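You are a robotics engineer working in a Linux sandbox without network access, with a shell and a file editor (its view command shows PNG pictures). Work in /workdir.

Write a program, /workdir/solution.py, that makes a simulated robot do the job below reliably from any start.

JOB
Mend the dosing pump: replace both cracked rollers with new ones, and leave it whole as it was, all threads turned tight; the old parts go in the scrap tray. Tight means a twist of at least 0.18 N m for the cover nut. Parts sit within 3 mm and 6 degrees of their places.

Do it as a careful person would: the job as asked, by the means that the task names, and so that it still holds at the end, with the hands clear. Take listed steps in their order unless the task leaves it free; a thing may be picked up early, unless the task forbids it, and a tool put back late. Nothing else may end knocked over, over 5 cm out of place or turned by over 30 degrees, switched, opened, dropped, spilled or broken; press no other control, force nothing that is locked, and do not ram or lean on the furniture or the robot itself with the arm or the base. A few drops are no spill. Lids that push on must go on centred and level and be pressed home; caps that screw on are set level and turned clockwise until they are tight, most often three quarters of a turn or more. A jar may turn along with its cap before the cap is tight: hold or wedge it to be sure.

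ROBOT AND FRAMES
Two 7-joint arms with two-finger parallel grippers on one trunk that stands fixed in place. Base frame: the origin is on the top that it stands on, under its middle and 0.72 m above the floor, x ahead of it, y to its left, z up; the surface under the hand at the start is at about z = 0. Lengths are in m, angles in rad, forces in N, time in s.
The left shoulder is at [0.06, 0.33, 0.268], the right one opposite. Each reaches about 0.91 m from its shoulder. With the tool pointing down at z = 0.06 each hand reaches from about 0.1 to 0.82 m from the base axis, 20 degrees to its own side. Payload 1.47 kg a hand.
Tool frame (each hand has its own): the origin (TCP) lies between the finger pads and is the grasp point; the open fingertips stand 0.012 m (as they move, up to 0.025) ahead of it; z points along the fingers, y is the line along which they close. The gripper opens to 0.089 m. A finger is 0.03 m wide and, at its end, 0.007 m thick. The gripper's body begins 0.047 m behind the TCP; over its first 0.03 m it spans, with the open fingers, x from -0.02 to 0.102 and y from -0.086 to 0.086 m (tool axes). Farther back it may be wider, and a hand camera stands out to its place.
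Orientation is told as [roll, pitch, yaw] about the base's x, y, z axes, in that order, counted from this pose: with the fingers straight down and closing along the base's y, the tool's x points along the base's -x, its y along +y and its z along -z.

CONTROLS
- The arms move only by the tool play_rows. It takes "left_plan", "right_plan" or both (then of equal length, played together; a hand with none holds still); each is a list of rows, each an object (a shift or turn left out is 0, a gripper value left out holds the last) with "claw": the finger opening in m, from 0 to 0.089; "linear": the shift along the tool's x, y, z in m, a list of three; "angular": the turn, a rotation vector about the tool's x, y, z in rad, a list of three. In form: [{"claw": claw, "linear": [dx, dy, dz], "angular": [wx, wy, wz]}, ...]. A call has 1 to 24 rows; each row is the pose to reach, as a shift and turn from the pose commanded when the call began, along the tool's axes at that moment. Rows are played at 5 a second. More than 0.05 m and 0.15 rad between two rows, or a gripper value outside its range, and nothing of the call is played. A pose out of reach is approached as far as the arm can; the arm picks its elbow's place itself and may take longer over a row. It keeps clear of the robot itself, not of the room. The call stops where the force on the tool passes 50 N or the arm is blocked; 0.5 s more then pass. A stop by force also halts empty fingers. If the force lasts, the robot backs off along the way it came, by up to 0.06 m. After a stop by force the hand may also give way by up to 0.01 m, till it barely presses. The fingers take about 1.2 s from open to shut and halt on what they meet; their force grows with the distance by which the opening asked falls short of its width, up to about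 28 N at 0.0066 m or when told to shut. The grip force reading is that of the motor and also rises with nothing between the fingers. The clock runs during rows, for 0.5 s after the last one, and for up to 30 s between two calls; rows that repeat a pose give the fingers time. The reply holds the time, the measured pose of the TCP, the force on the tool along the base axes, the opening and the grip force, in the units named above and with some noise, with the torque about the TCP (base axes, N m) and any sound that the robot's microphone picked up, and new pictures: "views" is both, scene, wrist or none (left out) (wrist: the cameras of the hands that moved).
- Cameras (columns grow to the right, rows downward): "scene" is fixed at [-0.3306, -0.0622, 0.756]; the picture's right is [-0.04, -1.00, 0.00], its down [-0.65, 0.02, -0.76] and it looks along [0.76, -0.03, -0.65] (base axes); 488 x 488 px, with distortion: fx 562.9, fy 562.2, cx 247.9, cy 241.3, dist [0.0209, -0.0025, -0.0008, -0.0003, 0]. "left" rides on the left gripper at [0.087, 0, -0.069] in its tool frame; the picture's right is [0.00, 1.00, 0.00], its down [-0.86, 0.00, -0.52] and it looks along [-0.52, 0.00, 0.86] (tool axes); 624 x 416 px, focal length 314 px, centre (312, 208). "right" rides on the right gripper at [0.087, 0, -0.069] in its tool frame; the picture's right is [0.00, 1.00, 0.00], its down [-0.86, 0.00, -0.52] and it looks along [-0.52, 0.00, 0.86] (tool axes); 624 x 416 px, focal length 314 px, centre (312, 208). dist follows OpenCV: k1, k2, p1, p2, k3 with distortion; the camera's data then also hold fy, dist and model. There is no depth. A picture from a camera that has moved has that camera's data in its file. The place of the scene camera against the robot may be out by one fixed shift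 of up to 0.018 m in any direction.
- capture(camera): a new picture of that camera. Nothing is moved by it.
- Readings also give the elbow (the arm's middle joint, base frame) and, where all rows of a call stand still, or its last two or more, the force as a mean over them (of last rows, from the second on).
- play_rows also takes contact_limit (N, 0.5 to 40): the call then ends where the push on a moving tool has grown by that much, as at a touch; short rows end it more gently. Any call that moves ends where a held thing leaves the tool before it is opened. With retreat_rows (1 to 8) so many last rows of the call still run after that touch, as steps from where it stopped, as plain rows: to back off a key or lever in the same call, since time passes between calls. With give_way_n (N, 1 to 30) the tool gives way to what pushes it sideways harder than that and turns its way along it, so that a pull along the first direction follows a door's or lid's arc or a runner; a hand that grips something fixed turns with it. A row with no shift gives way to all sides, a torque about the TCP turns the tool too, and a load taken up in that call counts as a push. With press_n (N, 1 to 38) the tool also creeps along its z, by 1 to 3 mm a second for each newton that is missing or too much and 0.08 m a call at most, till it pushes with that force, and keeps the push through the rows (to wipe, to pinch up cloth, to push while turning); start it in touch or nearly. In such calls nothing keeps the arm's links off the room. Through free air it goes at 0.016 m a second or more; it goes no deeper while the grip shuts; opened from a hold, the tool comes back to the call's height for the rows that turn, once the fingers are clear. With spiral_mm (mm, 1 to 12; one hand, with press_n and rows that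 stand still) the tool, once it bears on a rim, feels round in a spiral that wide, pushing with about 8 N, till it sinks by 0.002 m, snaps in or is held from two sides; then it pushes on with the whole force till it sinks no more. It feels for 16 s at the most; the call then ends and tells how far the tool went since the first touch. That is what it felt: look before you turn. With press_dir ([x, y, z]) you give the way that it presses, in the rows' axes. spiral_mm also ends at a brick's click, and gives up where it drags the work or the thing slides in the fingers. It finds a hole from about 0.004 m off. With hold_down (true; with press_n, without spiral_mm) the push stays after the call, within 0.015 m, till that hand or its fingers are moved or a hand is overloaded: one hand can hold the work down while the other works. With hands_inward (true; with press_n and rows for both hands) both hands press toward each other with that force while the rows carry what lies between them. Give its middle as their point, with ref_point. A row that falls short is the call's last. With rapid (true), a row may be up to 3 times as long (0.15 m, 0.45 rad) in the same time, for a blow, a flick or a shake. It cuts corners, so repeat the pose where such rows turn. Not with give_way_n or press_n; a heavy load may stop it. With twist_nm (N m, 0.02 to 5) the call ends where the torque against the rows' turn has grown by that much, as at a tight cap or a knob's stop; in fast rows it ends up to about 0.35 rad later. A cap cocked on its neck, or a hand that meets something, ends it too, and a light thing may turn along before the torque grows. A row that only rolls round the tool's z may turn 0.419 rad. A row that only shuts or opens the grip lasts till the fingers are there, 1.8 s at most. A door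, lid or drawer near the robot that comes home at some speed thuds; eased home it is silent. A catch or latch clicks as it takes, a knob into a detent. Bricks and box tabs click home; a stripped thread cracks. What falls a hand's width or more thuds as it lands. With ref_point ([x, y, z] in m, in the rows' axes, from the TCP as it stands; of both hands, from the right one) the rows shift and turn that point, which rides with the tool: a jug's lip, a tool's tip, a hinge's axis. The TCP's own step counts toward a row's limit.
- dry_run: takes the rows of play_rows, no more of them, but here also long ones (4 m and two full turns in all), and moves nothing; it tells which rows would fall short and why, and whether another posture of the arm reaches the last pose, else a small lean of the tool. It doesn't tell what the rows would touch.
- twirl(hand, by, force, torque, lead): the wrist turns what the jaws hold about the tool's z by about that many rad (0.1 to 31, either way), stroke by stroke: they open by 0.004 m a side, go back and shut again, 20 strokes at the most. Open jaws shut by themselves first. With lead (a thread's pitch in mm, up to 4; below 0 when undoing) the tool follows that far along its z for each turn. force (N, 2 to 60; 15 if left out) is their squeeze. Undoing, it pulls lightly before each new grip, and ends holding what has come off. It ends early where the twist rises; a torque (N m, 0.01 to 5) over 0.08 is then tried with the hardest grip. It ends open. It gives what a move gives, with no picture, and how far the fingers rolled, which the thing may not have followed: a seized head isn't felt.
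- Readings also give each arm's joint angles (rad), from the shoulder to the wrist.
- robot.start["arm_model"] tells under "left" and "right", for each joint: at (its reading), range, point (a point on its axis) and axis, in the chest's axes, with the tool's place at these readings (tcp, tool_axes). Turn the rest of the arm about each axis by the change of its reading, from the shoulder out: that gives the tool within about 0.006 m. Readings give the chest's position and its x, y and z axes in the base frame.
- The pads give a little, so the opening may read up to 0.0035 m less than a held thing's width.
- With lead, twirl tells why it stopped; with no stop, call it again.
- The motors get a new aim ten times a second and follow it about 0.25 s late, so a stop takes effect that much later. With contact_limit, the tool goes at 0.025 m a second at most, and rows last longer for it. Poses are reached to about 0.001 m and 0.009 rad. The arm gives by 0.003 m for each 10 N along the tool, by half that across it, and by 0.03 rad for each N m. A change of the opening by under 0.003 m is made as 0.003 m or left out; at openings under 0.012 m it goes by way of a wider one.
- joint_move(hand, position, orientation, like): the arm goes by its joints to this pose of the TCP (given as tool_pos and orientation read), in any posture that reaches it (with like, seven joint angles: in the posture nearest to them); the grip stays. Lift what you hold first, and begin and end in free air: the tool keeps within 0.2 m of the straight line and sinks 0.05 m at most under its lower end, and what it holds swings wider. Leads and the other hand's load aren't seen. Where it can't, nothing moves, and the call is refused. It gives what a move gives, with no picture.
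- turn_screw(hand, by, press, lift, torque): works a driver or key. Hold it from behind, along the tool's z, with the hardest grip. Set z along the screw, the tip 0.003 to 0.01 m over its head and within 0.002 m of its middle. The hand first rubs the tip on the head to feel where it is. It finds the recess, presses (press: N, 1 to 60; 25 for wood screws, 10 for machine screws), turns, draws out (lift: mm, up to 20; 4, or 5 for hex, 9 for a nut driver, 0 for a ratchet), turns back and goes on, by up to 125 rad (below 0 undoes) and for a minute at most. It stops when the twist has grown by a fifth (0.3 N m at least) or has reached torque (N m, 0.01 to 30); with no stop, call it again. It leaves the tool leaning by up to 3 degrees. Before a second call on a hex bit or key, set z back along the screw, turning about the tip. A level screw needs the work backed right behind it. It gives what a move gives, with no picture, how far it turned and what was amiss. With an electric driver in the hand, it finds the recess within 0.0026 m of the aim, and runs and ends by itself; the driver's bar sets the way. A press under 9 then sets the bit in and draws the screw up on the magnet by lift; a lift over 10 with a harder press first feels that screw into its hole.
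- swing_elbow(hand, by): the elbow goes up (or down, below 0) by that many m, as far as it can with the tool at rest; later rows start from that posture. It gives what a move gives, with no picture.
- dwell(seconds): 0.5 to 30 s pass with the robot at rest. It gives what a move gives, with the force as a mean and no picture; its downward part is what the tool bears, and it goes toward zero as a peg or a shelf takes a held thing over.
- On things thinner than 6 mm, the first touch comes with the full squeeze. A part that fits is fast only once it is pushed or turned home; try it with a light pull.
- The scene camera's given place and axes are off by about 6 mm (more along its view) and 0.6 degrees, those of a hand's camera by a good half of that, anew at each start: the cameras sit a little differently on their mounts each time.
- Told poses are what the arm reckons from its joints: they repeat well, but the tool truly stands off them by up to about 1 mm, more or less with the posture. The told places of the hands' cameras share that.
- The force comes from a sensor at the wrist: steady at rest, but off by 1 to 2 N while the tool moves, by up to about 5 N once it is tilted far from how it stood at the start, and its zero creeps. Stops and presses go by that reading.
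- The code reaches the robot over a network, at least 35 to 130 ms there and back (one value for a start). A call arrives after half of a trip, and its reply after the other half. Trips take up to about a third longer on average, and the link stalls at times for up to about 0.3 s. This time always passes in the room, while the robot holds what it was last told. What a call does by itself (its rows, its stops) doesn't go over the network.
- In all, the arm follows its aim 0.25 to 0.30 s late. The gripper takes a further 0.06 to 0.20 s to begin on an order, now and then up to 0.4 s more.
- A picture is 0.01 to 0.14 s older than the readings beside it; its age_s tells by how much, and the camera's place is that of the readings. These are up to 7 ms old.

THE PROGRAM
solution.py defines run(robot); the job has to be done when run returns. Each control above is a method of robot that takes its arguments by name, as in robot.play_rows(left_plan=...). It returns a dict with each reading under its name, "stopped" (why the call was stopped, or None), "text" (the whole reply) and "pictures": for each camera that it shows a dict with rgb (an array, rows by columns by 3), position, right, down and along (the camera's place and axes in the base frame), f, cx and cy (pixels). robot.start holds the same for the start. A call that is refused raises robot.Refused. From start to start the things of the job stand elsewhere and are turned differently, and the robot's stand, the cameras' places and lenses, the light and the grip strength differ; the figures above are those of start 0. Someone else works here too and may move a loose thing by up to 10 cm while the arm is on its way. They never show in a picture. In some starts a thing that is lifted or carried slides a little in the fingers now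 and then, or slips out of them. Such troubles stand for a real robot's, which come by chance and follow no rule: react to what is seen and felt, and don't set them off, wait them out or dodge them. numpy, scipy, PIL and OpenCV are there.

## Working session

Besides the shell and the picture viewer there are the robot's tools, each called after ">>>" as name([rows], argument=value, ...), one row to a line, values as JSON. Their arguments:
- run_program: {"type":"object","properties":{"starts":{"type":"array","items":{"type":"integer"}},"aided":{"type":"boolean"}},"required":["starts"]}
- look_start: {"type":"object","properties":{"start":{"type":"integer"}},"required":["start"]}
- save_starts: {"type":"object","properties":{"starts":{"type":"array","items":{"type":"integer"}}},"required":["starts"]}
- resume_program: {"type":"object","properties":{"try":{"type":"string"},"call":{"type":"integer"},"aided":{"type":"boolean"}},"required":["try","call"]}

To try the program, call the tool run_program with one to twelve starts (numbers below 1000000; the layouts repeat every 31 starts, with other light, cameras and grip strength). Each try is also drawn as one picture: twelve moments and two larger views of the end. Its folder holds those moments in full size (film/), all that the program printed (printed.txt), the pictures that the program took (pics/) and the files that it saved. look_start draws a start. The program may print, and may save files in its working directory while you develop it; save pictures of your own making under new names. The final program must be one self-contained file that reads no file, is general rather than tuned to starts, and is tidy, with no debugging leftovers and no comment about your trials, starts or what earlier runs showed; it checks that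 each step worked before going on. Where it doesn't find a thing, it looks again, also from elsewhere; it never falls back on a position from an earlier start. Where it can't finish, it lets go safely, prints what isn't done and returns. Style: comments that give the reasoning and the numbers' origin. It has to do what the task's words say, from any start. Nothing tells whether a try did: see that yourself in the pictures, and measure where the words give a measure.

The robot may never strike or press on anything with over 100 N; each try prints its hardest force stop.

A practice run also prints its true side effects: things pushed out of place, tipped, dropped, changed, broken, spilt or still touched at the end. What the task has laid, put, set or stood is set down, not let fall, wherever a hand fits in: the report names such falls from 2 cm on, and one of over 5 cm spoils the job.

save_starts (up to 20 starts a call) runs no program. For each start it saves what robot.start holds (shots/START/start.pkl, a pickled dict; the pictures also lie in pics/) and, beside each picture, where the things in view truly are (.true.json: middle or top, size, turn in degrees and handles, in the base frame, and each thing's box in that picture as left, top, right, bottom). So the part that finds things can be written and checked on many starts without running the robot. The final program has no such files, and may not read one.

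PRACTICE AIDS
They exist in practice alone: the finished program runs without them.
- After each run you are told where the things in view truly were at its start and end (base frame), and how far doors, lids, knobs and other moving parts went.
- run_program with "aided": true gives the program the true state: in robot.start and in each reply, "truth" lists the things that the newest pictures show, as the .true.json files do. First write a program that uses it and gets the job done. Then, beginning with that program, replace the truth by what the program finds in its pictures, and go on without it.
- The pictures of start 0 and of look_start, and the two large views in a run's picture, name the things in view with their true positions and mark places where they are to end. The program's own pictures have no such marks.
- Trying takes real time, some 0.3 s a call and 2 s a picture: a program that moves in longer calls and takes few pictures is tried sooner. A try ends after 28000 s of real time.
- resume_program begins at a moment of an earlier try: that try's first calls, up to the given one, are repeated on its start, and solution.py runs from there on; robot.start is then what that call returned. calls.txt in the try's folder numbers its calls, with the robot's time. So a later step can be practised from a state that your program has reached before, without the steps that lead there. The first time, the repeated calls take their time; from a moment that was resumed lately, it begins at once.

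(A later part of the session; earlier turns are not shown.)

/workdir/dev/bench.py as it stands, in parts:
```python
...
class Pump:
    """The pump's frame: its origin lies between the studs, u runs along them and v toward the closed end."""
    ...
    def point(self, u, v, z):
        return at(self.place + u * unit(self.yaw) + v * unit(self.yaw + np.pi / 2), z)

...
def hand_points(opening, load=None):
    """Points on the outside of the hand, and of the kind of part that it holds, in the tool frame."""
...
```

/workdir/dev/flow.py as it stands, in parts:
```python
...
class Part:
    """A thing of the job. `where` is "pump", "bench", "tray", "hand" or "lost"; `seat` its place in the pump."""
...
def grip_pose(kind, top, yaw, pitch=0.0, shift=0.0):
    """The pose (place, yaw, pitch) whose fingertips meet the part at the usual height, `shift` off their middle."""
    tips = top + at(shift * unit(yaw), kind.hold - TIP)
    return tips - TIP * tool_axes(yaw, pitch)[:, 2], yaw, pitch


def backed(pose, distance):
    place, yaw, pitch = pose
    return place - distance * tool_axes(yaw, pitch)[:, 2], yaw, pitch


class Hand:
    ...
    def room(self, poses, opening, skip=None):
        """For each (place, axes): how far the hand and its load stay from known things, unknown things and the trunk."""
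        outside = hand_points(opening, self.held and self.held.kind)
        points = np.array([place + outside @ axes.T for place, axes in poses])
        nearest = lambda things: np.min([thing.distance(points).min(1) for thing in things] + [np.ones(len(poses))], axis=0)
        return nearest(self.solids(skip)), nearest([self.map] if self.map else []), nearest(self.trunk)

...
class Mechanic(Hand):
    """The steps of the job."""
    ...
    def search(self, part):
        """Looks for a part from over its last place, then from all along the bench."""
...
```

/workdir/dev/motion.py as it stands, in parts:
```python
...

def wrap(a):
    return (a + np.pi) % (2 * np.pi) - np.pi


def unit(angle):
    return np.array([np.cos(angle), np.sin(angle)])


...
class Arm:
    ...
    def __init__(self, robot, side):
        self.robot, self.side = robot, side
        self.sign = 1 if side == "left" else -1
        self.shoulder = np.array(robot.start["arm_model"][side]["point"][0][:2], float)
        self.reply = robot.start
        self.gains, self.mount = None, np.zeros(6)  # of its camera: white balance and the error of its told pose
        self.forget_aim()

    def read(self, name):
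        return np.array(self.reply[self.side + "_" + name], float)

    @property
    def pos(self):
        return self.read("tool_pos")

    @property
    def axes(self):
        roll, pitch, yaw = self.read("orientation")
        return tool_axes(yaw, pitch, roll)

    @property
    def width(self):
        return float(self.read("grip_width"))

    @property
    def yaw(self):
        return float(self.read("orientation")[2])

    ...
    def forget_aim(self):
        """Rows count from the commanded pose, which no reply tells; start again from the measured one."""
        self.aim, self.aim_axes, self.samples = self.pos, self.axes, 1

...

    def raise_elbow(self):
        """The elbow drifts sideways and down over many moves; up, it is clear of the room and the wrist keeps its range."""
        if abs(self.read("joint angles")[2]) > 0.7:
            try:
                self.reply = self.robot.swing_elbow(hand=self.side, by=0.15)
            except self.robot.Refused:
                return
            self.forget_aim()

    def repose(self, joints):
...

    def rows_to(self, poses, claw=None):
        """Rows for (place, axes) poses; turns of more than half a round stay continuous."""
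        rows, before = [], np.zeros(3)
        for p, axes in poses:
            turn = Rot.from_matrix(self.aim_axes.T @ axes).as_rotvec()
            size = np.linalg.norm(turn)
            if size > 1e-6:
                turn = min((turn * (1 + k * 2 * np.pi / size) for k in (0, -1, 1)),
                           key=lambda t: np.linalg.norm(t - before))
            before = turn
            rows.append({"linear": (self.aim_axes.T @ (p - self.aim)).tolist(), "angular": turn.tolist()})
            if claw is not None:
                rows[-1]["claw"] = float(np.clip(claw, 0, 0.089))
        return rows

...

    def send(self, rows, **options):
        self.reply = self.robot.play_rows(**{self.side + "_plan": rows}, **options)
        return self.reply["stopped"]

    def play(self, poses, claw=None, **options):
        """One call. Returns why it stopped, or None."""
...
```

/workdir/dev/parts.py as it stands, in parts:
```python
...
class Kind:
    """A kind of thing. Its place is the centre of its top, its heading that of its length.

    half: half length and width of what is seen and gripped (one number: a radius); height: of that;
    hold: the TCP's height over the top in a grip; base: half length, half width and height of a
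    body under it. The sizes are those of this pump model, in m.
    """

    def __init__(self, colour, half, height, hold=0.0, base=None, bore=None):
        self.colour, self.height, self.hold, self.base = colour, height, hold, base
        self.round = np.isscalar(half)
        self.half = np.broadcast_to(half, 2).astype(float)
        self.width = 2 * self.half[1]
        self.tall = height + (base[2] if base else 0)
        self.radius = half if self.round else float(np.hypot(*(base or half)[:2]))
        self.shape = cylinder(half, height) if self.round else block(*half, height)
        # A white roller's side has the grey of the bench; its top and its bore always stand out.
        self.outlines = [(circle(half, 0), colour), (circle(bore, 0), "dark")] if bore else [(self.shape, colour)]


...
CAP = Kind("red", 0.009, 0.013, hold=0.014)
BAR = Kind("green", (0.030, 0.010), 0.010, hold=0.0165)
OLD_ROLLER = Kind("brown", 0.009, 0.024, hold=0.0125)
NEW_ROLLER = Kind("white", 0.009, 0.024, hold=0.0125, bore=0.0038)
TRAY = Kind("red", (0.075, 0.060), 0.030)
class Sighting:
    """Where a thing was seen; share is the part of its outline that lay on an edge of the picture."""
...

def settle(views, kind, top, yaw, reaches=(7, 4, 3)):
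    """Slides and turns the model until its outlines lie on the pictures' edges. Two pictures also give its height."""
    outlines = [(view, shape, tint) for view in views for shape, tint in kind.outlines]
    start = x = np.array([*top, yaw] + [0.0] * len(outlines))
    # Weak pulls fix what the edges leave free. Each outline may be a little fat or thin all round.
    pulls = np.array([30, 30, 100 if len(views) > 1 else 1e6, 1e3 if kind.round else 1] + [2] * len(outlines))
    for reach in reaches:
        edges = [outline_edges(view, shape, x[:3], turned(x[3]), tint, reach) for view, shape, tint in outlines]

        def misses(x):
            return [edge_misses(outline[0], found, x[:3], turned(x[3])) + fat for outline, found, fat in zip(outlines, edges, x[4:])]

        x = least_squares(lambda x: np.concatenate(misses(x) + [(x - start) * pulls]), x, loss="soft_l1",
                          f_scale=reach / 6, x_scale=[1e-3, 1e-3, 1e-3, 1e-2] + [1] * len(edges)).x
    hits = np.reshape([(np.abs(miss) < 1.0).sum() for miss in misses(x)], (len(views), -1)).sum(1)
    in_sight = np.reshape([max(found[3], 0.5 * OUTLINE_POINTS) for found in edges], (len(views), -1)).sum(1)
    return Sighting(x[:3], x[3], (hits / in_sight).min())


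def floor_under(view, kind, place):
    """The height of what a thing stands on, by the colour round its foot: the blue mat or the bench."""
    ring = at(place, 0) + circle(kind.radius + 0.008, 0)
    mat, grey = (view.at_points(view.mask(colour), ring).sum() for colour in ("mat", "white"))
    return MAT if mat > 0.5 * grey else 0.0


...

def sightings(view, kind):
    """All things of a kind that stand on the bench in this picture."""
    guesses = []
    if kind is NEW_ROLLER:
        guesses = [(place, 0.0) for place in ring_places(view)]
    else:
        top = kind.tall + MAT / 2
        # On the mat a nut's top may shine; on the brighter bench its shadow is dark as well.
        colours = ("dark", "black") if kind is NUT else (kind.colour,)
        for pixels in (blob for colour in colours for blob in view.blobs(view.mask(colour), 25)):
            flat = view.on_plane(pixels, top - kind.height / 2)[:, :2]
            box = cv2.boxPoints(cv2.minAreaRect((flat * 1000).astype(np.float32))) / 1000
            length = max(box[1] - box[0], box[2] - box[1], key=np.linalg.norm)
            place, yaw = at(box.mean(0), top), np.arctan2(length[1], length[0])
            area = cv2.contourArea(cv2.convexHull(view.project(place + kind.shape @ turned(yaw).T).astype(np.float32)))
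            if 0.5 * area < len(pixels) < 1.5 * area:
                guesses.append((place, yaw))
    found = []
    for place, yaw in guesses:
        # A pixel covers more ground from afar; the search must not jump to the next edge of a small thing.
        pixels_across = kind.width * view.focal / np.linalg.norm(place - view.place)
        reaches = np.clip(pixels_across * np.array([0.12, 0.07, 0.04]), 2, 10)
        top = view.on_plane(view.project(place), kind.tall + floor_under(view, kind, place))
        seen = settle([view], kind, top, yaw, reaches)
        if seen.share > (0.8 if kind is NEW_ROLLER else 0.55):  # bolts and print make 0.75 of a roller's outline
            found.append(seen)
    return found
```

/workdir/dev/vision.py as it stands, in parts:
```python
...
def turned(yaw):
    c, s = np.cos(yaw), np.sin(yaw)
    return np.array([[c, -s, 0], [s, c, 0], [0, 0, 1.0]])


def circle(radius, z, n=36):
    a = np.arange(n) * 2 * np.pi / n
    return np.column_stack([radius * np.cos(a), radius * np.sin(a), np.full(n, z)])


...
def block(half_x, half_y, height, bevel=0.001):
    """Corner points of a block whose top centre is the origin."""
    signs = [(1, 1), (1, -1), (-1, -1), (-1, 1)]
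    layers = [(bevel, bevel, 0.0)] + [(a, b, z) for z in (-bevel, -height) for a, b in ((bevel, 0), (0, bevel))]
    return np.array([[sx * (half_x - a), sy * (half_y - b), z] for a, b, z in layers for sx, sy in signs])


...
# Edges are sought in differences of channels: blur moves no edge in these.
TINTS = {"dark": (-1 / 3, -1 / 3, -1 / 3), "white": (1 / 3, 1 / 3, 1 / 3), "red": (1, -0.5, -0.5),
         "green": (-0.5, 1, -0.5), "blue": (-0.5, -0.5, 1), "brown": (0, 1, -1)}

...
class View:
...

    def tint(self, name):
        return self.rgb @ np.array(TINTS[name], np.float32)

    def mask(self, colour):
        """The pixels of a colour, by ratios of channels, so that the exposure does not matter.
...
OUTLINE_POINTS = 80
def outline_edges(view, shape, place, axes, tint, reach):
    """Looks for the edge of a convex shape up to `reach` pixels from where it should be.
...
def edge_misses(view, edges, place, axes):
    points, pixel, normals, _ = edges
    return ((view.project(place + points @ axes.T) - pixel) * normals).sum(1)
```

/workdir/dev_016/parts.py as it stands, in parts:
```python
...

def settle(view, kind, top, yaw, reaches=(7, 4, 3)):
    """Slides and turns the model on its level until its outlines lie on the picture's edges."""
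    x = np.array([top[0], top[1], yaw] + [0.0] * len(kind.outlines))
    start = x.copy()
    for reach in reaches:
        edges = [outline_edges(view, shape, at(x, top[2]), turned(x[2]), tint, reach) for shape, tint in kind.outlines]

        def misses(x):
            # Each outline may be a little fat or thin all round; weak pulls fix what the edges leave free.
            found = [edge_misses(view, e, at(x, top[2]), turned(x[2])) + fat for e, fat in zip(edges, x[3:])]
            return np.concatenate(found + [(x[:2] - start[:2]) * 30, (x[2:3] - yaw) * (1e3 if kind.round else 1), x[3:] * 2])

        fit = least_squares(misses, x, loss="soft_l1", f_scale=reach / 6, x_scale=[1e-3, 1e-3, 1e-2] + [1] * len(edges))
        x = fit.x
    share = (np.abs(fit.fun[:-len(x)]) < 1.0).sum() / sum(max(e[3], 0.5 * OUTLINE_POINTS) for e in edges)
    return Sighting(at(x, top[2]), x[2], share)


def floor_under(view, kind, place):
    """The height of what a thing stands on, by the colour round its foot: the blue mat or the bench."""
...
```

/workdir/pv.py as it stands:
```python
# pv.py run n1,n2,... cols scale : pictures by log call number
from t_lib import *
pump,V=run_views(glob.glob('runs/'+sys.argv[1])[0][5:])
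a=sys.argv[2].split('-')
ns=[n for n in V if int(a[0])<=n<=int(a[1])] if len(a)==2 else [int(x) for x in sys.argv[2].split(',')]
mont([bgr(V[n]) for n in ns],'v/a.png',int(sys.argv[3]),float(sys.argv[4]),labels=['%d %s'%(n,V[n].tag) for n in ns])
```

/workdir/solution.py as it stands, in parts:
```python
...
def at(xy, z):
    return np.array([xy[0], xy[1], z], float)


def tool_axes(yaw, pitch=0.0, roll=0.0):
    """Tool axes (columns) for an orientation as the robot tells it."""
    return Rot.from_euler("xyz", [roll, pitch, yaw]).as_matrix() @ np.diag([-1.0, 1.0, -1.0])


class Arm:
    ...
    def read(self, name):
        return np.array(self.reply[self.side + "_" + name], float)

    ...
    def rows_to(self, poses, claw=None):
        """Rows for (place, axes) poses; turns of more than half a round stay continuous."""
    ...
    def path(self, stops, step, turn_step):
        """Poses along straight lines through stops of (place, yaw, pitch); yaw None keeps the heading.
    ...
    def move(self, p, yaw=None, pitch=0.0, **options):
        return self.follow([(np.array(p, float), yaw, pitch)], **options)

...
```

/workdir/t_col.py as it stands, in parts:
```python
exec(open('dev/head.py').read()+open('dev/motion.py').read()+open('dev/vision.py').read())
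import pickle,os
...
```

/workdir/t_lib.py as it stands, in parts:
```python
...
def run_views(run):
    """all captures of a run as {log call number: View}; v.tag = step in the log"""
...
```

```bash
cd /workdir && cat > dev/e6.py <<'E'
def run(robot):
    robot.start.setdefault('arm_model',{'left':{'point':[[0.06,0.33,0]]},'right':{'point':[[0.06,-0.33,0]]}})
    m=Mechanic(robot); a=m.arm
    m.pump=Pump([0.1614,-0.1505],-1.576)
    part=Part('r',NEW_ROLLER,[0.076,-0.254,0.024],0,'bench')
    print(a.pos,a.read('joint angles'),m.other.read('joint angles'))
    a.move(at(a.pos,0.2))
    n=0
    for pitch in (-0.7,-0.55,-0.4,0.45,0.7,0.95,1.15):
        for deg in range(0,360,15):
            yaw=np.radians(deg); best=None
            for shift in (0,-0.006,0.006,-0.012,0.012):
                pose=grip_pose(NEW_ROLLER,part.top,yaw,pitch,shift)
                fr=[(pose[0],tool_axes(yaw,pitch))]
                known,_,trunk=m.room(fr,0.03)
                low=(pose[0]+hand_points(0.03)@tool_axes(yaw,pitch).T)[:,2].min()
                if known[0]>0.001 and low>0.001 and (best is None or trunk[0]>best[0]): best=(trunk[0],known[0],low,shift,pose)
            if best and best[0]>-0.005 and n<110:
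                n+=1
                pose=best[4]; b=backed(pose,0.05)
                stops=[(at(b[0],0.2),yaw,pitch),b,pose]
                poses=a.path(stops,0.3,1.5)
                t=robot.dry_run(left_plan=a.rows_to(poses))['text']
                t=re.sub(r'the arm would meet the|of the arm reaches the last pose|reaches the last pose from here|with the tool turned','',t[26:])
                print(pitch,deg,'sh',best[3],'trunk %.0f known %.0f low %.0f'%tuple(1000*np.array(best[:3])),len(poses),t[:130].replace('\n',' '))
E
cat dev/{head,motion,vision,parts,bench,flow}.py dev/e6.py > solution.py; grep -n "^21[01] " runs/017_start83/calls.txt
```

```text
210:210 347.3 s play_rows
211:211 347.4 s capture
```

>>> resume_program(try="017_start83", call=211)

```text
start 83: the program ran to its end; ended at 349 s after 1 calls; force stops 0; side effects: none; picture: runs/019_start83/film.png
truly, at the start (base frame, m): pump tube middle [0.16, -0.15, 0.063], turned -90.0 degrees; roller middle [0.076, -0.254, 0.015], turned -103.0 degrees; roller middle [0.19, 0.07, 0.015], turned -36.0 degrees; rotor bar middle [0.172, -0.15, 0.082], turned -90.0 degrees; pump cover middle [0.162, -0.15, 0.088], turned -90.0 degrees; cover nut middle [0.162, -0.088, 0.118], turned -90.0 degrees; cover nut middle [0.162, -0.212, 0.118], turned -90.0 degrees; scrap top [0.142, 0.184, 0.007], turned 72.0 degrees; leaflet middle [0.495, -0.02, 0.133], turned -100.0 degrees; scrap screen middle [0.248, -0.442, 0.017], turned 1.0 degrees
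truly, at the end (base frame, m): pump tube middle [0.16, -0.15, 0.063], turned -90.0 degrees; roller middle [0.076, -0.254, 0.015], turned -103.0 degrees; roller middle [0.172, -0.13, 0.065], turned -127.0 degrees; rotor bar middle [0.144, 0.0, 0.008], turned 0.0 degrees; pump cover middle [0.29, 0.025, 0.04], turned -105.0 degrees; rotor cap middle [0.016, -0.16, 0.007], turned -140.0 degrees; cover nut middle [0.29, -0.125, 0.012], turned -33.0 degrees; cover nut middle [0.289, -0.225, 0.012], turned -66.0 degrees; cracked roller middle [0.165, 0.188, 0.019], turned -90.0 degrees; cracked roller middle [0.118, 0.2, 0.019], turned -60.0 degrees; scrap top [0.142, 0.184, 0.007], turned 72.0 degrees; leaflet middle [0.495, -0.02, 0.133], turned -100.0 degrees; scrap tray middle [0.142, 0.184, 0.018], turned 72.0 degrees; scrap screen middle [0.248, -0.442, 0.017], turned 1.0 degrees; leaflet middle [0.459, -0.87, 0.133], turned -90.0 degrees; scrap screen middle [0.25, -0.603, 0.017], turned -1.0 degrees
[ 0.1714 -0.131   0.1352] [ 0.791  0.157  0.557  2.162 -0.108  0.852 -0.164] [ 1.901e+00  0.000e+00 -2.686e+00  1.456e+00 -2.000e-03  1.684e+00
 -2.000e-03]
```

```bash
cd /workdir && cat > t3.py <<'E'
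exec(''.join(open(f'dev/{n}.py').read() for n in ['head','motion','vision','parts','bench','flow']))
import pickle
class R: pass
r=R(); r.start=pickle.load(open('shots/21/start.pkl','rb'))
m=Mechanic(r); m.pump=Pump([0.1614,-0.1505],-1.576)
top=np.array([0.076,-0.254,0.027])
for pitch in (-0.7,-0.55,-0.4,-0.25,0,0.45,0.7,0.95,1.15):
    res=[]
    for deg in range(0,360,10):
        yaw=np.radians(deg)
        for shift in (0,-0.006,0.006,-0.012,0.012):
            pose=grip_pose(NEW_ROLLER,top,yaw,pitch,shift)
            known,_,trunk=m.room([(pose[0],tool_axes(yaw,pitch))],0.028)
            low=(pose[0]+hand_points(0.028)@tool_axes(yaw,pitch).T)[:,2].min()
            res.append((round(1000*min(known[0],trunk[0],low-.003)),deg,shift,round(known[0]*1000),round(trunk[0]*1000),round(low*1000)))
    print(pitch,sorted(res)[::-1][:5])
E
python3 t3.py; python3 pv.py 017_start83 16,19 2 1.0
```

```text
-0.7 [(-3, 320, -0.012, 3, -3, 5), (-3, 310, -0.012, -3, -1, 5), (-3, 300, -0.006, -3, -3, 5), (-3, 300, -0.012, -3, 3, 5), (-5, 310, -0.006, -3, -5, 5)]
-0.55 [(-2, 310, -0.012, 0, -2, 7), (-2, 300, -0.012, -2, 1, 7), (-4, 320, -0.012, 2, -4, 7), (-5, 300, -0.006, -5, -4, 7), (-6, 310, -0.006, 0, -6, 7)]
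-0.4 [(-2, 270, 0, -2, -1, 9), (-3, 310, -0.012, 0, -3, 9), (-4, 300, -0.012, -4, 0, 9), (-5, 300, -0.006, -5, -5, 9), (-6, 290, -0.012, -6, 4, 9)]
-0.25 [(-2, 270, 0, 3, -2, 11), (-3, 270, -0.006, -3, 4, 11), (-5, 300, -0.012, -5, 0, 11), (-5, 280, 0, -2, -5, 11), (-6, 300, -0.006, -2, -6, 11)]
0 [(-29, 240, -0.012, 9, -29, 14), (-31, 280, -0.012, -4, -31, 14), (-31, 270, -0.012, -1, -31, 14), (-32, 310, -0.012, -3, -32, 14), (-32, 250, -0.012, 5, -32, 14)]
0.45 [(-13, 10, 0.012, -12, -13, 8), (-16, 140, 0.012, 0, -16, 8), (-16, 140, 0.006, 0, -16, 8), (-18, 150, 0.012, 3, -18, 8), (-18, 140, 0, 1, -18, 8)]
0.7 [(-8, 110, 0.012, -8, -8, 5), (-10, 150, 0.012, 8, -10, 5), (-10, 120, 0.012, -3, -10, 5), (-10, 80, 0.006, -10, -5, 5), (-10, 70, 0.006, -10, -6, 5)]
0.95 [(-1, 130, 0.012, -1, 1, 2), (-2, 140, 0.012, 2, -2, 2), (-4, 150, 0.012, 7, -4, 2), (-5, 140, 0.006, 2, -5, 2), (-5, 130, 0.006, -5, -3, 2)]
1.15 [(-2, 140, 0.012, 4, 0, 1), (-3, 150, 0.012, 7, -3, 1), (-4, 140, 0.006, -1, -4, 1), (-5, 130, 0.012, -5, 2, 1), (-6, 160, 0.012, 10, -6, 1)]Traceback (most recent call last):
  File "/workdir/pv.py", line 6, in <module>
    mont([bgr(V[n]) for n in ns],'v/a.png',int(sys.argv[3]),float(sys.argv[4]),labels=['%d %s'%(n,V[n].tag) for n in ns])
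              ~^^^
KeyError: 16
```

View /workdir/runs/017_start83/film/07_214s.png

```text
The path /workdir/runs/017_start83/film/07_214s.png does not exist. Please provide a valid path.
```

```bash
cd /workdir && python3 pv.py 017_start83 1-25 2 1.0; ls runs/019_start83 runs/019_start83/film
```

```text
runs/019_start83:
calls.txt
film
film.png
pics
printed.txt
solution.py

runs/019_start83/film:
00_0s.png
01_20s.png
02_44s.png
03_65s.png
04_90s.png
05_109s.png
06_139s.png
07_166s.png
08_208s.png
09_247s.png
10_307s.png
11_349s.png
```

View /workdir/v/a.png

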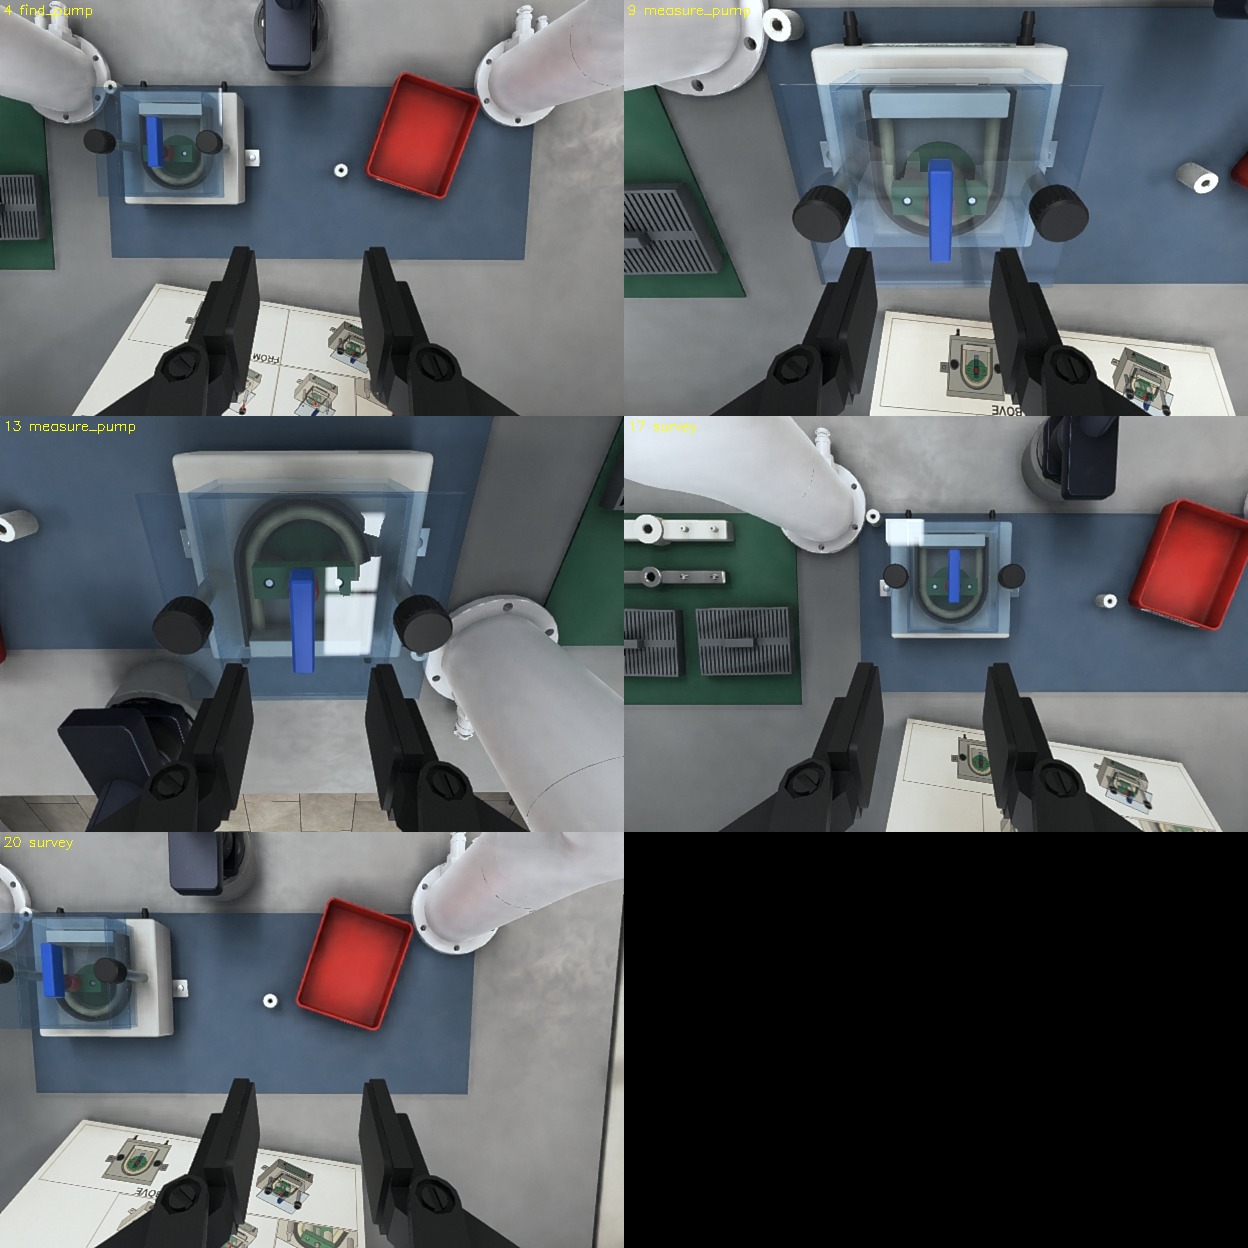

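```bash
cd /workdir && cat > dev/e6.py <<'E'
def run(robot):
    robot.start.setdefault('arm_model',{'left':{'point':[[0.06,0.33,0]]},'right':{'point':[[0.06,-0.33,0]]}})
    m=Mechanic(robot); a=m.arm
    m.pump=Pump([0.1614,-0.1505],-1.576)
    top=np.array([0.076,-0.254,0.027])
    a.move(at(a.pos,0.2))
    for pitch in (-0.7,-0.55,-0.4,-0.25,0.7,0.95,1.15):
        res=[]
        for deg in range(0,360,10):
            yaw=np.radians(deg)
            for shift in (0,-0.006,0.006,-0.012,0.012):
                pose=grip_pose(NEW_ROLLER,top+[0,0,0.003],yaw,pitch,shift)
                known,_,trunk=m.room([(pose[0],tool_axes(yaw,pitch))],0.026)
                if known[0]>-0.001: res.append((trunk[0],known[0],deg,shift,pose))
        for tr,kn,deg,shift,pose in sorted(res,key=lambda r:-r[0])[:5]:
            b=backed(pose,0.05)
            stops=[(at(b[0],0.2),pose[1],pitch),b,pose]
            poses=a.path(stops,0.3,1.5)
            t=robot.dry_run(left_plan=a.rows_to(poses))['text']
            t=re.sub(r'the arm would meet the|of the arm reaches the last pose|reaches the last pose from here|with the tool turned','',t[26:])
            print(pitch,deg,'sh',shift,'trunk %.0f known %.0f'%(1000*tr,1000*kn),len(poses),t[:150].replace('\n',' '))
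E
cat dev/{head,motion,vision,parts,bench,flow}.py dev/e6.py > solution.py
```

```text
(no output)
```

>>> resume_program(try="017_start83", call=211)

```text
start 83: the program ran to its end; ended at 351 s after 36 calls; force stops 0; side effects: none; picture: runs/020_start83/film.png
truly, at the start (base frame, m): pump tube middle [0.16, -0.15, 0.063], turned -90.0 degrees; roller middle [0.076, -0.254, 0.015], turned -103.0 degrees; roller middle [0.19, 0.07, 0.015], turned -36.0 degrees; rotor bar middle [0.172, -0.15, 0.082], turned -90.0 degrees; pump cover middle [0.162, -0.15, 0.088], turned -90.0 degrees; cover nut middle [0.162, -0.088, 0.118], turned -90.0 degrees; cover nut middle [0.162, -0.212, 0.118], turned -90.0 degrees; scrap top [0.142, 0.184, 0.007], turned 72.0 degrees; leaflet middle [0.495, -0.02, 0.133], turned -100.0 degrees; scrap screen middle [0.248, -0.442, 0.017], turned 1.0 degrees
truly, at the end (base frame, m): pump tube middle [0.16, -0.15, 0.063], turned -90.0 degrees; roller middle [0.076, -0.254, 0.015], turned -103.0 degrees; roller middle [0.172, -0.13, 0.065], turned -127.0 degrees; rotor bar middle [0.144, 0.0, 0.008], turned 0.0 degrees; pump cover middle [0.29, 0.025, 0.04], turned -105.0 degrees; rotor cap middle [0.016, -0.16, 0.007], turned -140.0 degrees; cover nut middle [0.29, -0.125, 0.012], turned -33.0 degrees; cover nut middle [0.289, -0.225, 0.012], turned -66.0 degrees; cracked roller middle [0.165, 0.188, 0.019], turned -90.0 degrees; cracked roller middle [0.118, 0.2, 0.019], turned -60.0 degrees; scrap top [0.142, 0.184, 0.007], turned 72.0 degrees; leaflet middle [0.495, -0.02, 0.133], turned -100.0 degrees; scrap tray middle [0.142, 0.184, 0.018], turned 72.0 degrees; scrap screen middle [0.248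, -0.442, 0.017], turned 1.0 degrees; leaflet middle [0.459, -0.87, 0.133], turned -90.0 degrees; scrap screen middle [0.25, -0.603, 0.017], turned -1.0 degrees
8 m and 0.0 rad; no clear posture )
-0.4 320 sh -0.012 trunk -9 known 3 4 : row 1, 2, 3, 4 (row 1:  other arm; short by 0.043 m and 0.611 rad; no clear posture )
-0.25 270 sh 0 trunk -1 known 3 5 : row 3, 4, 5 (row 3:  other arm; short by 0.016 m and 0.367 rad; no clear posture )
-0.25 300 sh -0.006 trunk -6 known -1 4 : row 2, 3, 4 (row 2:  other arm; short by 0.054 m and 0.942 rad; no clear posture )
-0.25 270 sh 0.006 trunk -7 known 9 5 : row 3, 4, 5 (row 3:  other arm; short by 0.026 m and 0.576 rad; no clear posture )
-0.25 310 sh -0.012 trunk -9 known 0 4 : row 2, 3, 4 (row 2:  other arm; short by 0.055 m and 0.89 rad; no clear posture )
-0.25 280 sh 0.006 trunk -11 known 4 4 : row 2, 3, 4 (row 2:  other arm; short by 0.056 m and 1.134 rad; no clear posture )
0.7 120 sh 0.012 trunk -10 known 0 3 
0.7 150 sh 0.012 trunk -10 known 8 3 : row 3 (row 3:  robot's body; short by 0.04 m and 0.0 rad; no clear posture )
0.7 150 sh 0.006 trunk -11 known 4 3 : row 3 (row 3:  robot's body; short by 0.05 m and 0.0 rad; no clear posture )
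0.7 130 sh 0.012 trunk -11 known 0 3 
0.7 140 sh 0.012 trunk -11 known 4 3 : row 3 (row 3:  robot's body; short by 0.02 m and 0.0 rad; no clear posture )
0.95 130 sh 0.012 trunk 2 known -1 3 : row 1, 2, 3 (row 1:  robot's body; short by 0.038 m and 0.279 rad; another posture )
0.95 140 sh 0.012 trunk -1 known 5 3 : row 1, 2, 3 (row 1:  robot's body; short by 0.043 m and 0.314 rad; no clear posture )
0.95 150 sh 0.012 trunk -3 known 8 3 : row 1, 2, 3 (row 1:  robot's body; short by 0.046 m and 0.349 rad; no clear posture )
0.95 140 sh 0.006 trunk -5 known 3 3 : row 1, 2, 3 (row 1:  robot's body; short by 0.039 m and 0.297 rad; no clear posture )
0.95 160 sh 0.012 trunk -5 known 9 4 : row 4 (row 4:  robot's body; short by 0.05 m and 0.0 rad; no clear posture )
1.15 140 sh 0.012 trunk 1 known 4 3 : row 1, 2, 3 (row 1:  robot's body; short by 0.066 m and 0.524 rad; no clear posture ; it does  by [0.087, -0.07, 0.244] rad about the base axes)
1.15 150 sh 0.012 trunk -2 known 8 4 : row 2, 3, 4 (row 2:  robot's body; short by 0.068 m and 0.576 rad; no clear posture )
1.15 140 sh 0.006 trunk -3 known -0 3 : row 1, 2, 3 (row 1:  robot's body; short by 0.062 m and 0.506 rad; no clear posture )
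1.15 160 sh 0.012 trunk -5 known 11 4 : row 2, 3, 4 (row 2:  robot's body; short by 0.069 m and 0.576 rad; no clear posture )
1.15 150 sh 0.006 trunk -5 known 8 4 : row 2, 3, 4 (row 2:  robot's body; short by 0.064 m and 0.541 rad; no clear posture )
```

```bash
cd /workdir && head -15 runs/020_start83/printed.txt | cut -c1-170; grep -n "approach ->" runs/017_start*/log.txt | python3 -c "
import sys,re,numpy as np
for l in sys.stdin:
    m=re.search(r'\(\[([-\d.]+), ([-\d.]+), ([-\d.]+)\], (-?\d+), ([-\d.]+)',l)
    p=np.array([float(x) for x in m.groups()])
    d=[np.hypot(p[0]-60,p[1]-s) for s in (330,-330)]+[np.hypot(p[0],p[1])]
    if min(d)<165 and p[2]<150: print(l[9:17],p,np.round(d))
"
```

```text
-0.7 300 sh -0.012 trunk 3 known 0 4 
-0.7 310 sh -0.012 trunk -0 known 0 4 : row 1 (row 1:  other arm; short by 0.041 m and 0.663 rad; another posture )
-0.7 320 sh -0.012 trunk -3 known 4 4 : row 1, 2, 3, 4 (row 1:  other arm; short by 0.048 m and 0.681 rad; no clear posture )
-0.7 310 sh -0.006 trunk -5 known 0 4 : row 1, 2, 3, 4 (row 1:  other arm; short by 0.042 m and 0.698 rad; no clear posture )
-0.7 330 sh -0.012 trunk -5 known 8 4 : row 1, 2, 3, 4 (row 1:  other arm; short by 0.053 m and 0.646 rad; no clear posture )
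-0.55 310 sh -0.012 trunk -1 known 3 4 : row 4 (row 4:  robot's body; short by 0.012 m and 0.0 rad; no clear posture )
-0.55 320 sh -0.012 trunk -4 known 3 4 : row 1, 2, 3, 4 (row 1:  other arm; short by 0.045 m and 0.646 rad; no clear posture )
-0.55 310 sh -0.006 trunk -6 known 1 4 : row 1, 2, 3, 4 (row 1:  other arm; short by 0.041 m and 0.663 rad; no clear posture )
-0.55 320 sh -0.006 trunk -7 known 3 4 : row 1, 2, 3, 4 (row 1:  other arm; short by 0.045 m and 0.646 rad; no clear posture )
-0.55 320 sh 0 trunk -10 known 3 4 : row 1, 2, 3, 4 (row 1:  other arm; short by 0.045 m and 0.663 rad; no clear posture )
-0.4 270 sh 0 trunk -1 known -1 5 
-0.4 310 sh -0.012 trunk -2 known 3 4 : row 2, 4 (row 2:  other arm; short by 0.048 m and 0.768 rad; no clear posture )
-0.4 310 sh -0.006 trunk -6 known -1 4 : row 1, 2, 3, 4 (row 1:  other arm; short by 0.039 m and 0.611 rad; no clear posture )
-0.4 270 sh 0.006 trunk -7 known 1 5 : row 5 (row 5:  robot's body; short by 0.028 m and 0.0 rad; no clear posture )
-0.4 320 sh -0.012 trunk -9 known 3 4 : row 1, 2, 3, 4 (row 1:  other arm; short by 0.043 m and 0.611 rad; no clear posture )
start2/l [  65. -150.   86. -180.    0.] [480. 180. 163.]
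start2/l [  66. -151.   86. -180.    0.] [481. 179. 165.]
start63/ [ 72.   144.    43.   120.    -0.35] [186. 474. 161.]
start63/ [   5. -145.   36.   75.    0.] [478. 193. 145.]
start67/ [ 119.   -180.     42.    -90.     -0.35] [513. 161. 216.]
start71/ [ 88. -99.  44. 150.   0.] [430. 233. 132.]
start71/ [ 125. -100.   42.  150.    0.] [435. 239. 160.]
start72/ [ 87.  38. 137.  95.   0.] [293. 369.  95.]
start72/ [149.  38. 137.  90.   0.] [305. 379. 154.]
start72/ [149.  28. 115. 180.   0.] [315. 369. 152.]
start72/ [149.  28. 104. 180.   0.] [315. 369. 152.]
start72/ [129.  28.  90. 180.   0.] [310. 365. 132.]
start72/ [129.  28.  90. 180.   0.] [310. 365. 132.]
start72/ [150.  28. 105. 180.   0.] [315. 369. 153.]
start72/ [ 150.   28.  104. -180.    0.] [315. 369. 153.]
start72/ [149.  28. 115. 180.   0.] [315. 369. 152.]
start72/ [149.  37. 135.  89.   0.] [306. 378. 154.]
start72/ [ 87.  38. 143.  95.   0.] [293. 369.  95.]
start72/ [ 87.  38. 143.  95.   0.] [293. 369.  95.]
start83/ [ 161. -212.  137.  101.    0.] [551. 155. 266.]
start83/ [  15. -160.   27.   40.    0.] [492. 176. 161.]
start83/ [145.   0.  27. 180.   0.] [341. 341. 145.]
start83/ [123.   187.    42.   120.    -0.35] [156. 521. 224.]
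```

```bash
cd /workdir && rm -rf dev_017 && cp -r dev dev_017 && python3 - <<'E'
import re
def sub(f,a,b,n=1):
    s=open(f).read(); assert s.count(a)>=1,(f,a); open(f,'w').write(s.replace(a,b) if n==0 else s.replace(a,b,n))
# ---- motion
f='dev/motion.py'
sub(f,'''def wrap(a):''','''class NoWay(Failure):
    """The arm cannot get to any of the poses asked."""


def wrap(a):''')
sub(f,'''        self.forget_aim()

    def read(''','''        self.heard = ""
        self.forget_aim()

    def read(''')
sub(f,'''    @property
    def wrist(self):
        """The last joint's angle, mirrored for the right arm; it grows with the yaw."""
        return self.sign * float(self.read("joint angles")[6])
''','''    @property
    def joints(self):
        return self.read("joint angles")

    @property
    def wrist(self):
        """The last joint's angle, mirrored for the right arm; it grows with the yaw."""
        return self.sign * float(self.joints[6])
''')
s=open(f).read()
a=s.index('    def raise_elbow(self):'); b=s.index('    def rows_to(')
s=s[:a]+'''    def mend_posture(self):
        """Over many moves the elbow drifts sideways and down; up, it is clear of the room and the wrist keeps its range."""
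        try:
            if self.joints[3] < 0.45:  # the elbow is stretched at 0.4 rad, and beyond that it bends the wrong way
                self.repose(self.pos - at(0.08 * unit(self.bearing(self.pos)), 0))
            elif abs(self.joints[2]) > 0.7:
                self.reply = self.robot.swing_elbow(hand=self.side, by=0.15)
        except self.robot.Refused:
            return
        self.forget_aim() if self.reply_changed() else None

    def repose(self, place, flipped=False):
        """Goes to a place by the joints, elbow up and wrist in mid-range.

        With the first and third joints half round (flipped), the hand is the same but the shoulder bulges the other way.
        """
        bearing = float(self.bearing(place))
        like = [min(bearing + np.pi, 3.0), 0.3, -3.0] if flipped else [bearing, 0.0, 0.0]
        self.reply = self.robot.joint_move(hand=self.side, position=place.tolist(), like=like + [1.7, 0.0, 1.7, 0.0],
                                           orientation=[0.0, 0.0, wrap(bearing + np.pi)])
        self.forget_aim()

'''+s[b:]
s=s.replace('''                self.reply = self.robot.swing_elbow(hand=self.side, by=0.15)
        except self.robot.Refused:
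            return
        self.forget_aim() if self.reply_changed() else None
''','''                self.reply = self.robot.swing_elbow(hand=self.side, by=0.15)
                self.forget_aim()
        except self.robot.Refused:
            pass  # the posture stays, and each move is tried dry before it is made
''')
s=s.replace('''**options)
        return self.reply["stopped"]

    def play(''','''**options)
        self.heard += " ".join(re.findall(r"heard:.*", self.reply["text"]))
        return self.reply["stopped"]

    def play(''')
open(f,'w').write(s)
# ---- vision
f='dev/vision.py'
sub(f,'''TINTS = {"dark": (-1 / 3, -1 / 3, -1 / 3), "white": (1 / 3, 1 / 3, 1 / 3), "red": (1, -0.5, -0.5),
         "green": (-0.5, 1, -0.5), "blue": (-0.5, -0.5, 1), "brown": (0, 1, -1)}''',
'''TINTS = {"dark": (-1 / 3, -1 / 3, -1 / 3), "white": (1 / 3, 1 / 3, 1 / 3), "red": (1, -0.5, -0.5),
         "green": (-0.25, 1, -0.25), "blue": (-0.5, -0.5, 1), "brown": (0, 1, -1)}''')
sub(f,'''    def tint(self, name):
        return self.rgb @ np.array(TINTS[name], np.float32)
''','''    def tint(self, name):
        """How much of a colour each pixel has or, for "not green" and the like, lacks."""
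        return self.rgb @ np.array(TINTS[name.split()[-1]], np.float32) * (-1 if name.startswith("not ") else 1)
''')
# ---- parts
f='dev/parts.py'
sub(f,'''    body under it. The sizes are those of this pump model, in m.
    """

    def __init__(self, colour, half, height, hold=0.0, base=None, bore=None):''','''    body under it; holes: their places along its length, and radii. The sizes are those of this pump model, in m.
    """

    def __init__(self, colour, half, height, hold=0.0, base=None, holes=()):''')
sub(f,'''        # A white roller's side has the grey of the bench; its top and its bore always stand out.
        self.outlines = [(circle(half, 0), colour), (circle(bore, 0), "dark")] if bore else [(self.shape, colour)]
''','''        self.outlines = [(self.shape, colour)]
        if holes:  # a white side has the grey of the bench, a green one lies in shadow; top and holes always stand out
            self.outlines = [(circle(half, 0) if self.round else block(*half, 0, 0), colour)]
            self.outlines += [(circle(radius, 0) + [along, 0, 0], "not " + colour) for along, radius in holes]
''')
sub(f,'hold=0.0165)','hold=0.0165, holes=[(-0.0205, 0.0031), (0, 0.0046), (0.0205, 0.0031)])')
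sub(f,'bore=0.0038','holes=[(0, 0.0038)]')
s=open(f).read()
a=s.index('def settle('); b=s.index('def floor_under(')
s=s[:a]+'''def settle(view, kind, top, yaw, reaches=(7, 4, 3)):
    """Slides and turns the model at its height until its outlines lie on the picture's edges."""
    start = x = np.array([top[0], top[1], yaw] + [0.0] * len(kind.outlines))
    # Weak pulls fix what the edges leave free. Each outline may be a little fat or thin all round.
    pulls = np.array([30, 30, 1e3 if kind.round else 1] + [2] * len(kind.outlines))
    for reach in reaches:
        edges = [outline_edges(view, shape, at(x, top[2]), turned(x[2]), tint, reach) for shape, tint in kind.outlines]

        def misses(x):
            return np.concatenate([edge_misses(view, found, at(x, top[2]), turned(x[2])) + fat
                                   for found, fat in zip(edges, x[3:])])

        x = least_squares(lambda x: np.concatenate([misses(x), (x - start) * pulls]), x, loss="soft_l1",
                          f_scale=reach / 6, x_scale=[1e-3, 1e-3, 1e-2] + [1] * len(edges)).x
    in_sight = sum(max(found[3], 0.5 * OUTLINE_POINTS) for found in edges)
    return Sighting(at(x, top[2]), x[2], (np.abs(misses(x)) < 1.0).sum() / in_sight)


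'''+s[b:]
s=s.replace('''def sightings(view, kind):
    """All things of a kind that stand on the bench in this picture."""''','''def sightings(view, kind, floor=None):
    """All things of a kind that stand on the bench in this picture; floor is the height under them, if it is known."""''')
s=s.replace('''kind.tall + floor_under(view, kind, place))
        seen = settle([view], kind''','''kind.tall + (floor_under(view, kind, place) if floor is None else floor))
        seen = settle(view, kind''')
open(f,'w').write(s)
E
cat > t4.py <<'E'
from t_lib import *
for run in ['017_start%d'%s for s in (2,63,67,71,72,85)]:
    pump,V=run_views(run); L=open('runs/%s/log.txt'%run).read().split('\n')
    ims=[]
    for n,v in V.items():
        if v.tag=='pick_up rotor bar':
            l=[x for x in L if x.startswith('[%d '%n) and 'recognise' in x]
            S=sightings(v,BAR)
            if l:
                m=re.search(r"(\[[-\d., ]+\]), 'err (\[[-\d., ]+\])",l[0]); tr=np.array(eval(m.group(1)))-eval(m.group(2))
            print(run,n,[(np.round(s.top*1000-tr,1).tolist(),round(s.share,2)) for s in S])
        if v.tag=='put_in rotor bar':
            if v.w<0.025: top=v.pos-[0,0,BAR.hold]
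            else: top=pump.point(0,.01,.087)
            s=settle(v,BAR,top,pump.yaw,(12,6,3) if v.w<0.025 else (7,4,3)); print('   in',n,v.w,np.round((s.top-top)*1000,1),round(s.share,2))
E
python3 t4.py
```

```text
017_start2 197 [([0.6, -0.1, 0.0], np.float64(1.0))]
017_start2 200 [([0.8, 0.5, -0.0], np.float64(1.0))]
   in 206 0.02 [ 0.3 -0.1  0. ] 0.9
   in 210 0.0323 [ 0.4 -0.5  0. ] 0.77
017_start63 241 [([1.1, 0.2, 0.0], np.float64(0.98))]
017_start63 244 []
017_start63 248 [([0.8, 0.2, 0.0], np.float64(0.97))]
017_start63 251 []
   in 257 0.02 [ 0.2 -3.3  0. ] 0.91
   in 263 0.0324 [ 0.4 -0.4  0. ] 0.82
017_start67 209 [([-0.8, 0.2, 0.0], np.float64(1.0))]
017_start67 212 [([-1.0, 0.1, 0.0], np.float64(1.0))]
017_start67 216 [([-0.9, 0.1, 0.0], np.float64(1.0))]
017_start67 219 [([-1.2, -0.3, -0.0], np.float64(1.0))]
   in 225 0.02 [ 1.7 -2.2  0. ] 0.9
   in 231 0.0324 [ 0.1 -0.2  0. ] 0.83
017_start71 214 [([1.6, -0.3, 0.0], np.float64(1.0))]
017_start71 217 []
017_start71 221 [([2.3, -0.2, 0.0], np.float64(1.0))]
017_start71 224 []
   in 230 0.02 [ 1.8 -1.9  0. ] 0.89
   in 237 0.0323 [-0.1 -0.7  0. ] 0.71
017_start72 219 [([-3.4, -0.5, 3.0], np.float64(0.98))]
017_start72 222 []
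   in 229 0.02 [ 3.2 -0.4  0. ] 0.44
017_start72 243 [([-1.0, -0.8, 0.0], np.float64(1.0))]
017_start72 246 [([-1.0, -0.8, -0.0], np.float64(1.0))]
   in 252 0.02 [-0.1 -0.4  0. ] 0.8
   in 257 0.0324 [-0.  -0.2  0. ] 0.82
017_start85 229 [([0.2, -1.4, 0.0], np.float64(0.99))]
017_start85 232 []
   in 238 0.02 [ 1.8 -2.7  0. ] 0.92
   in 244 0.0323 [ 0.1 -0.5  0. ] 0.86
```

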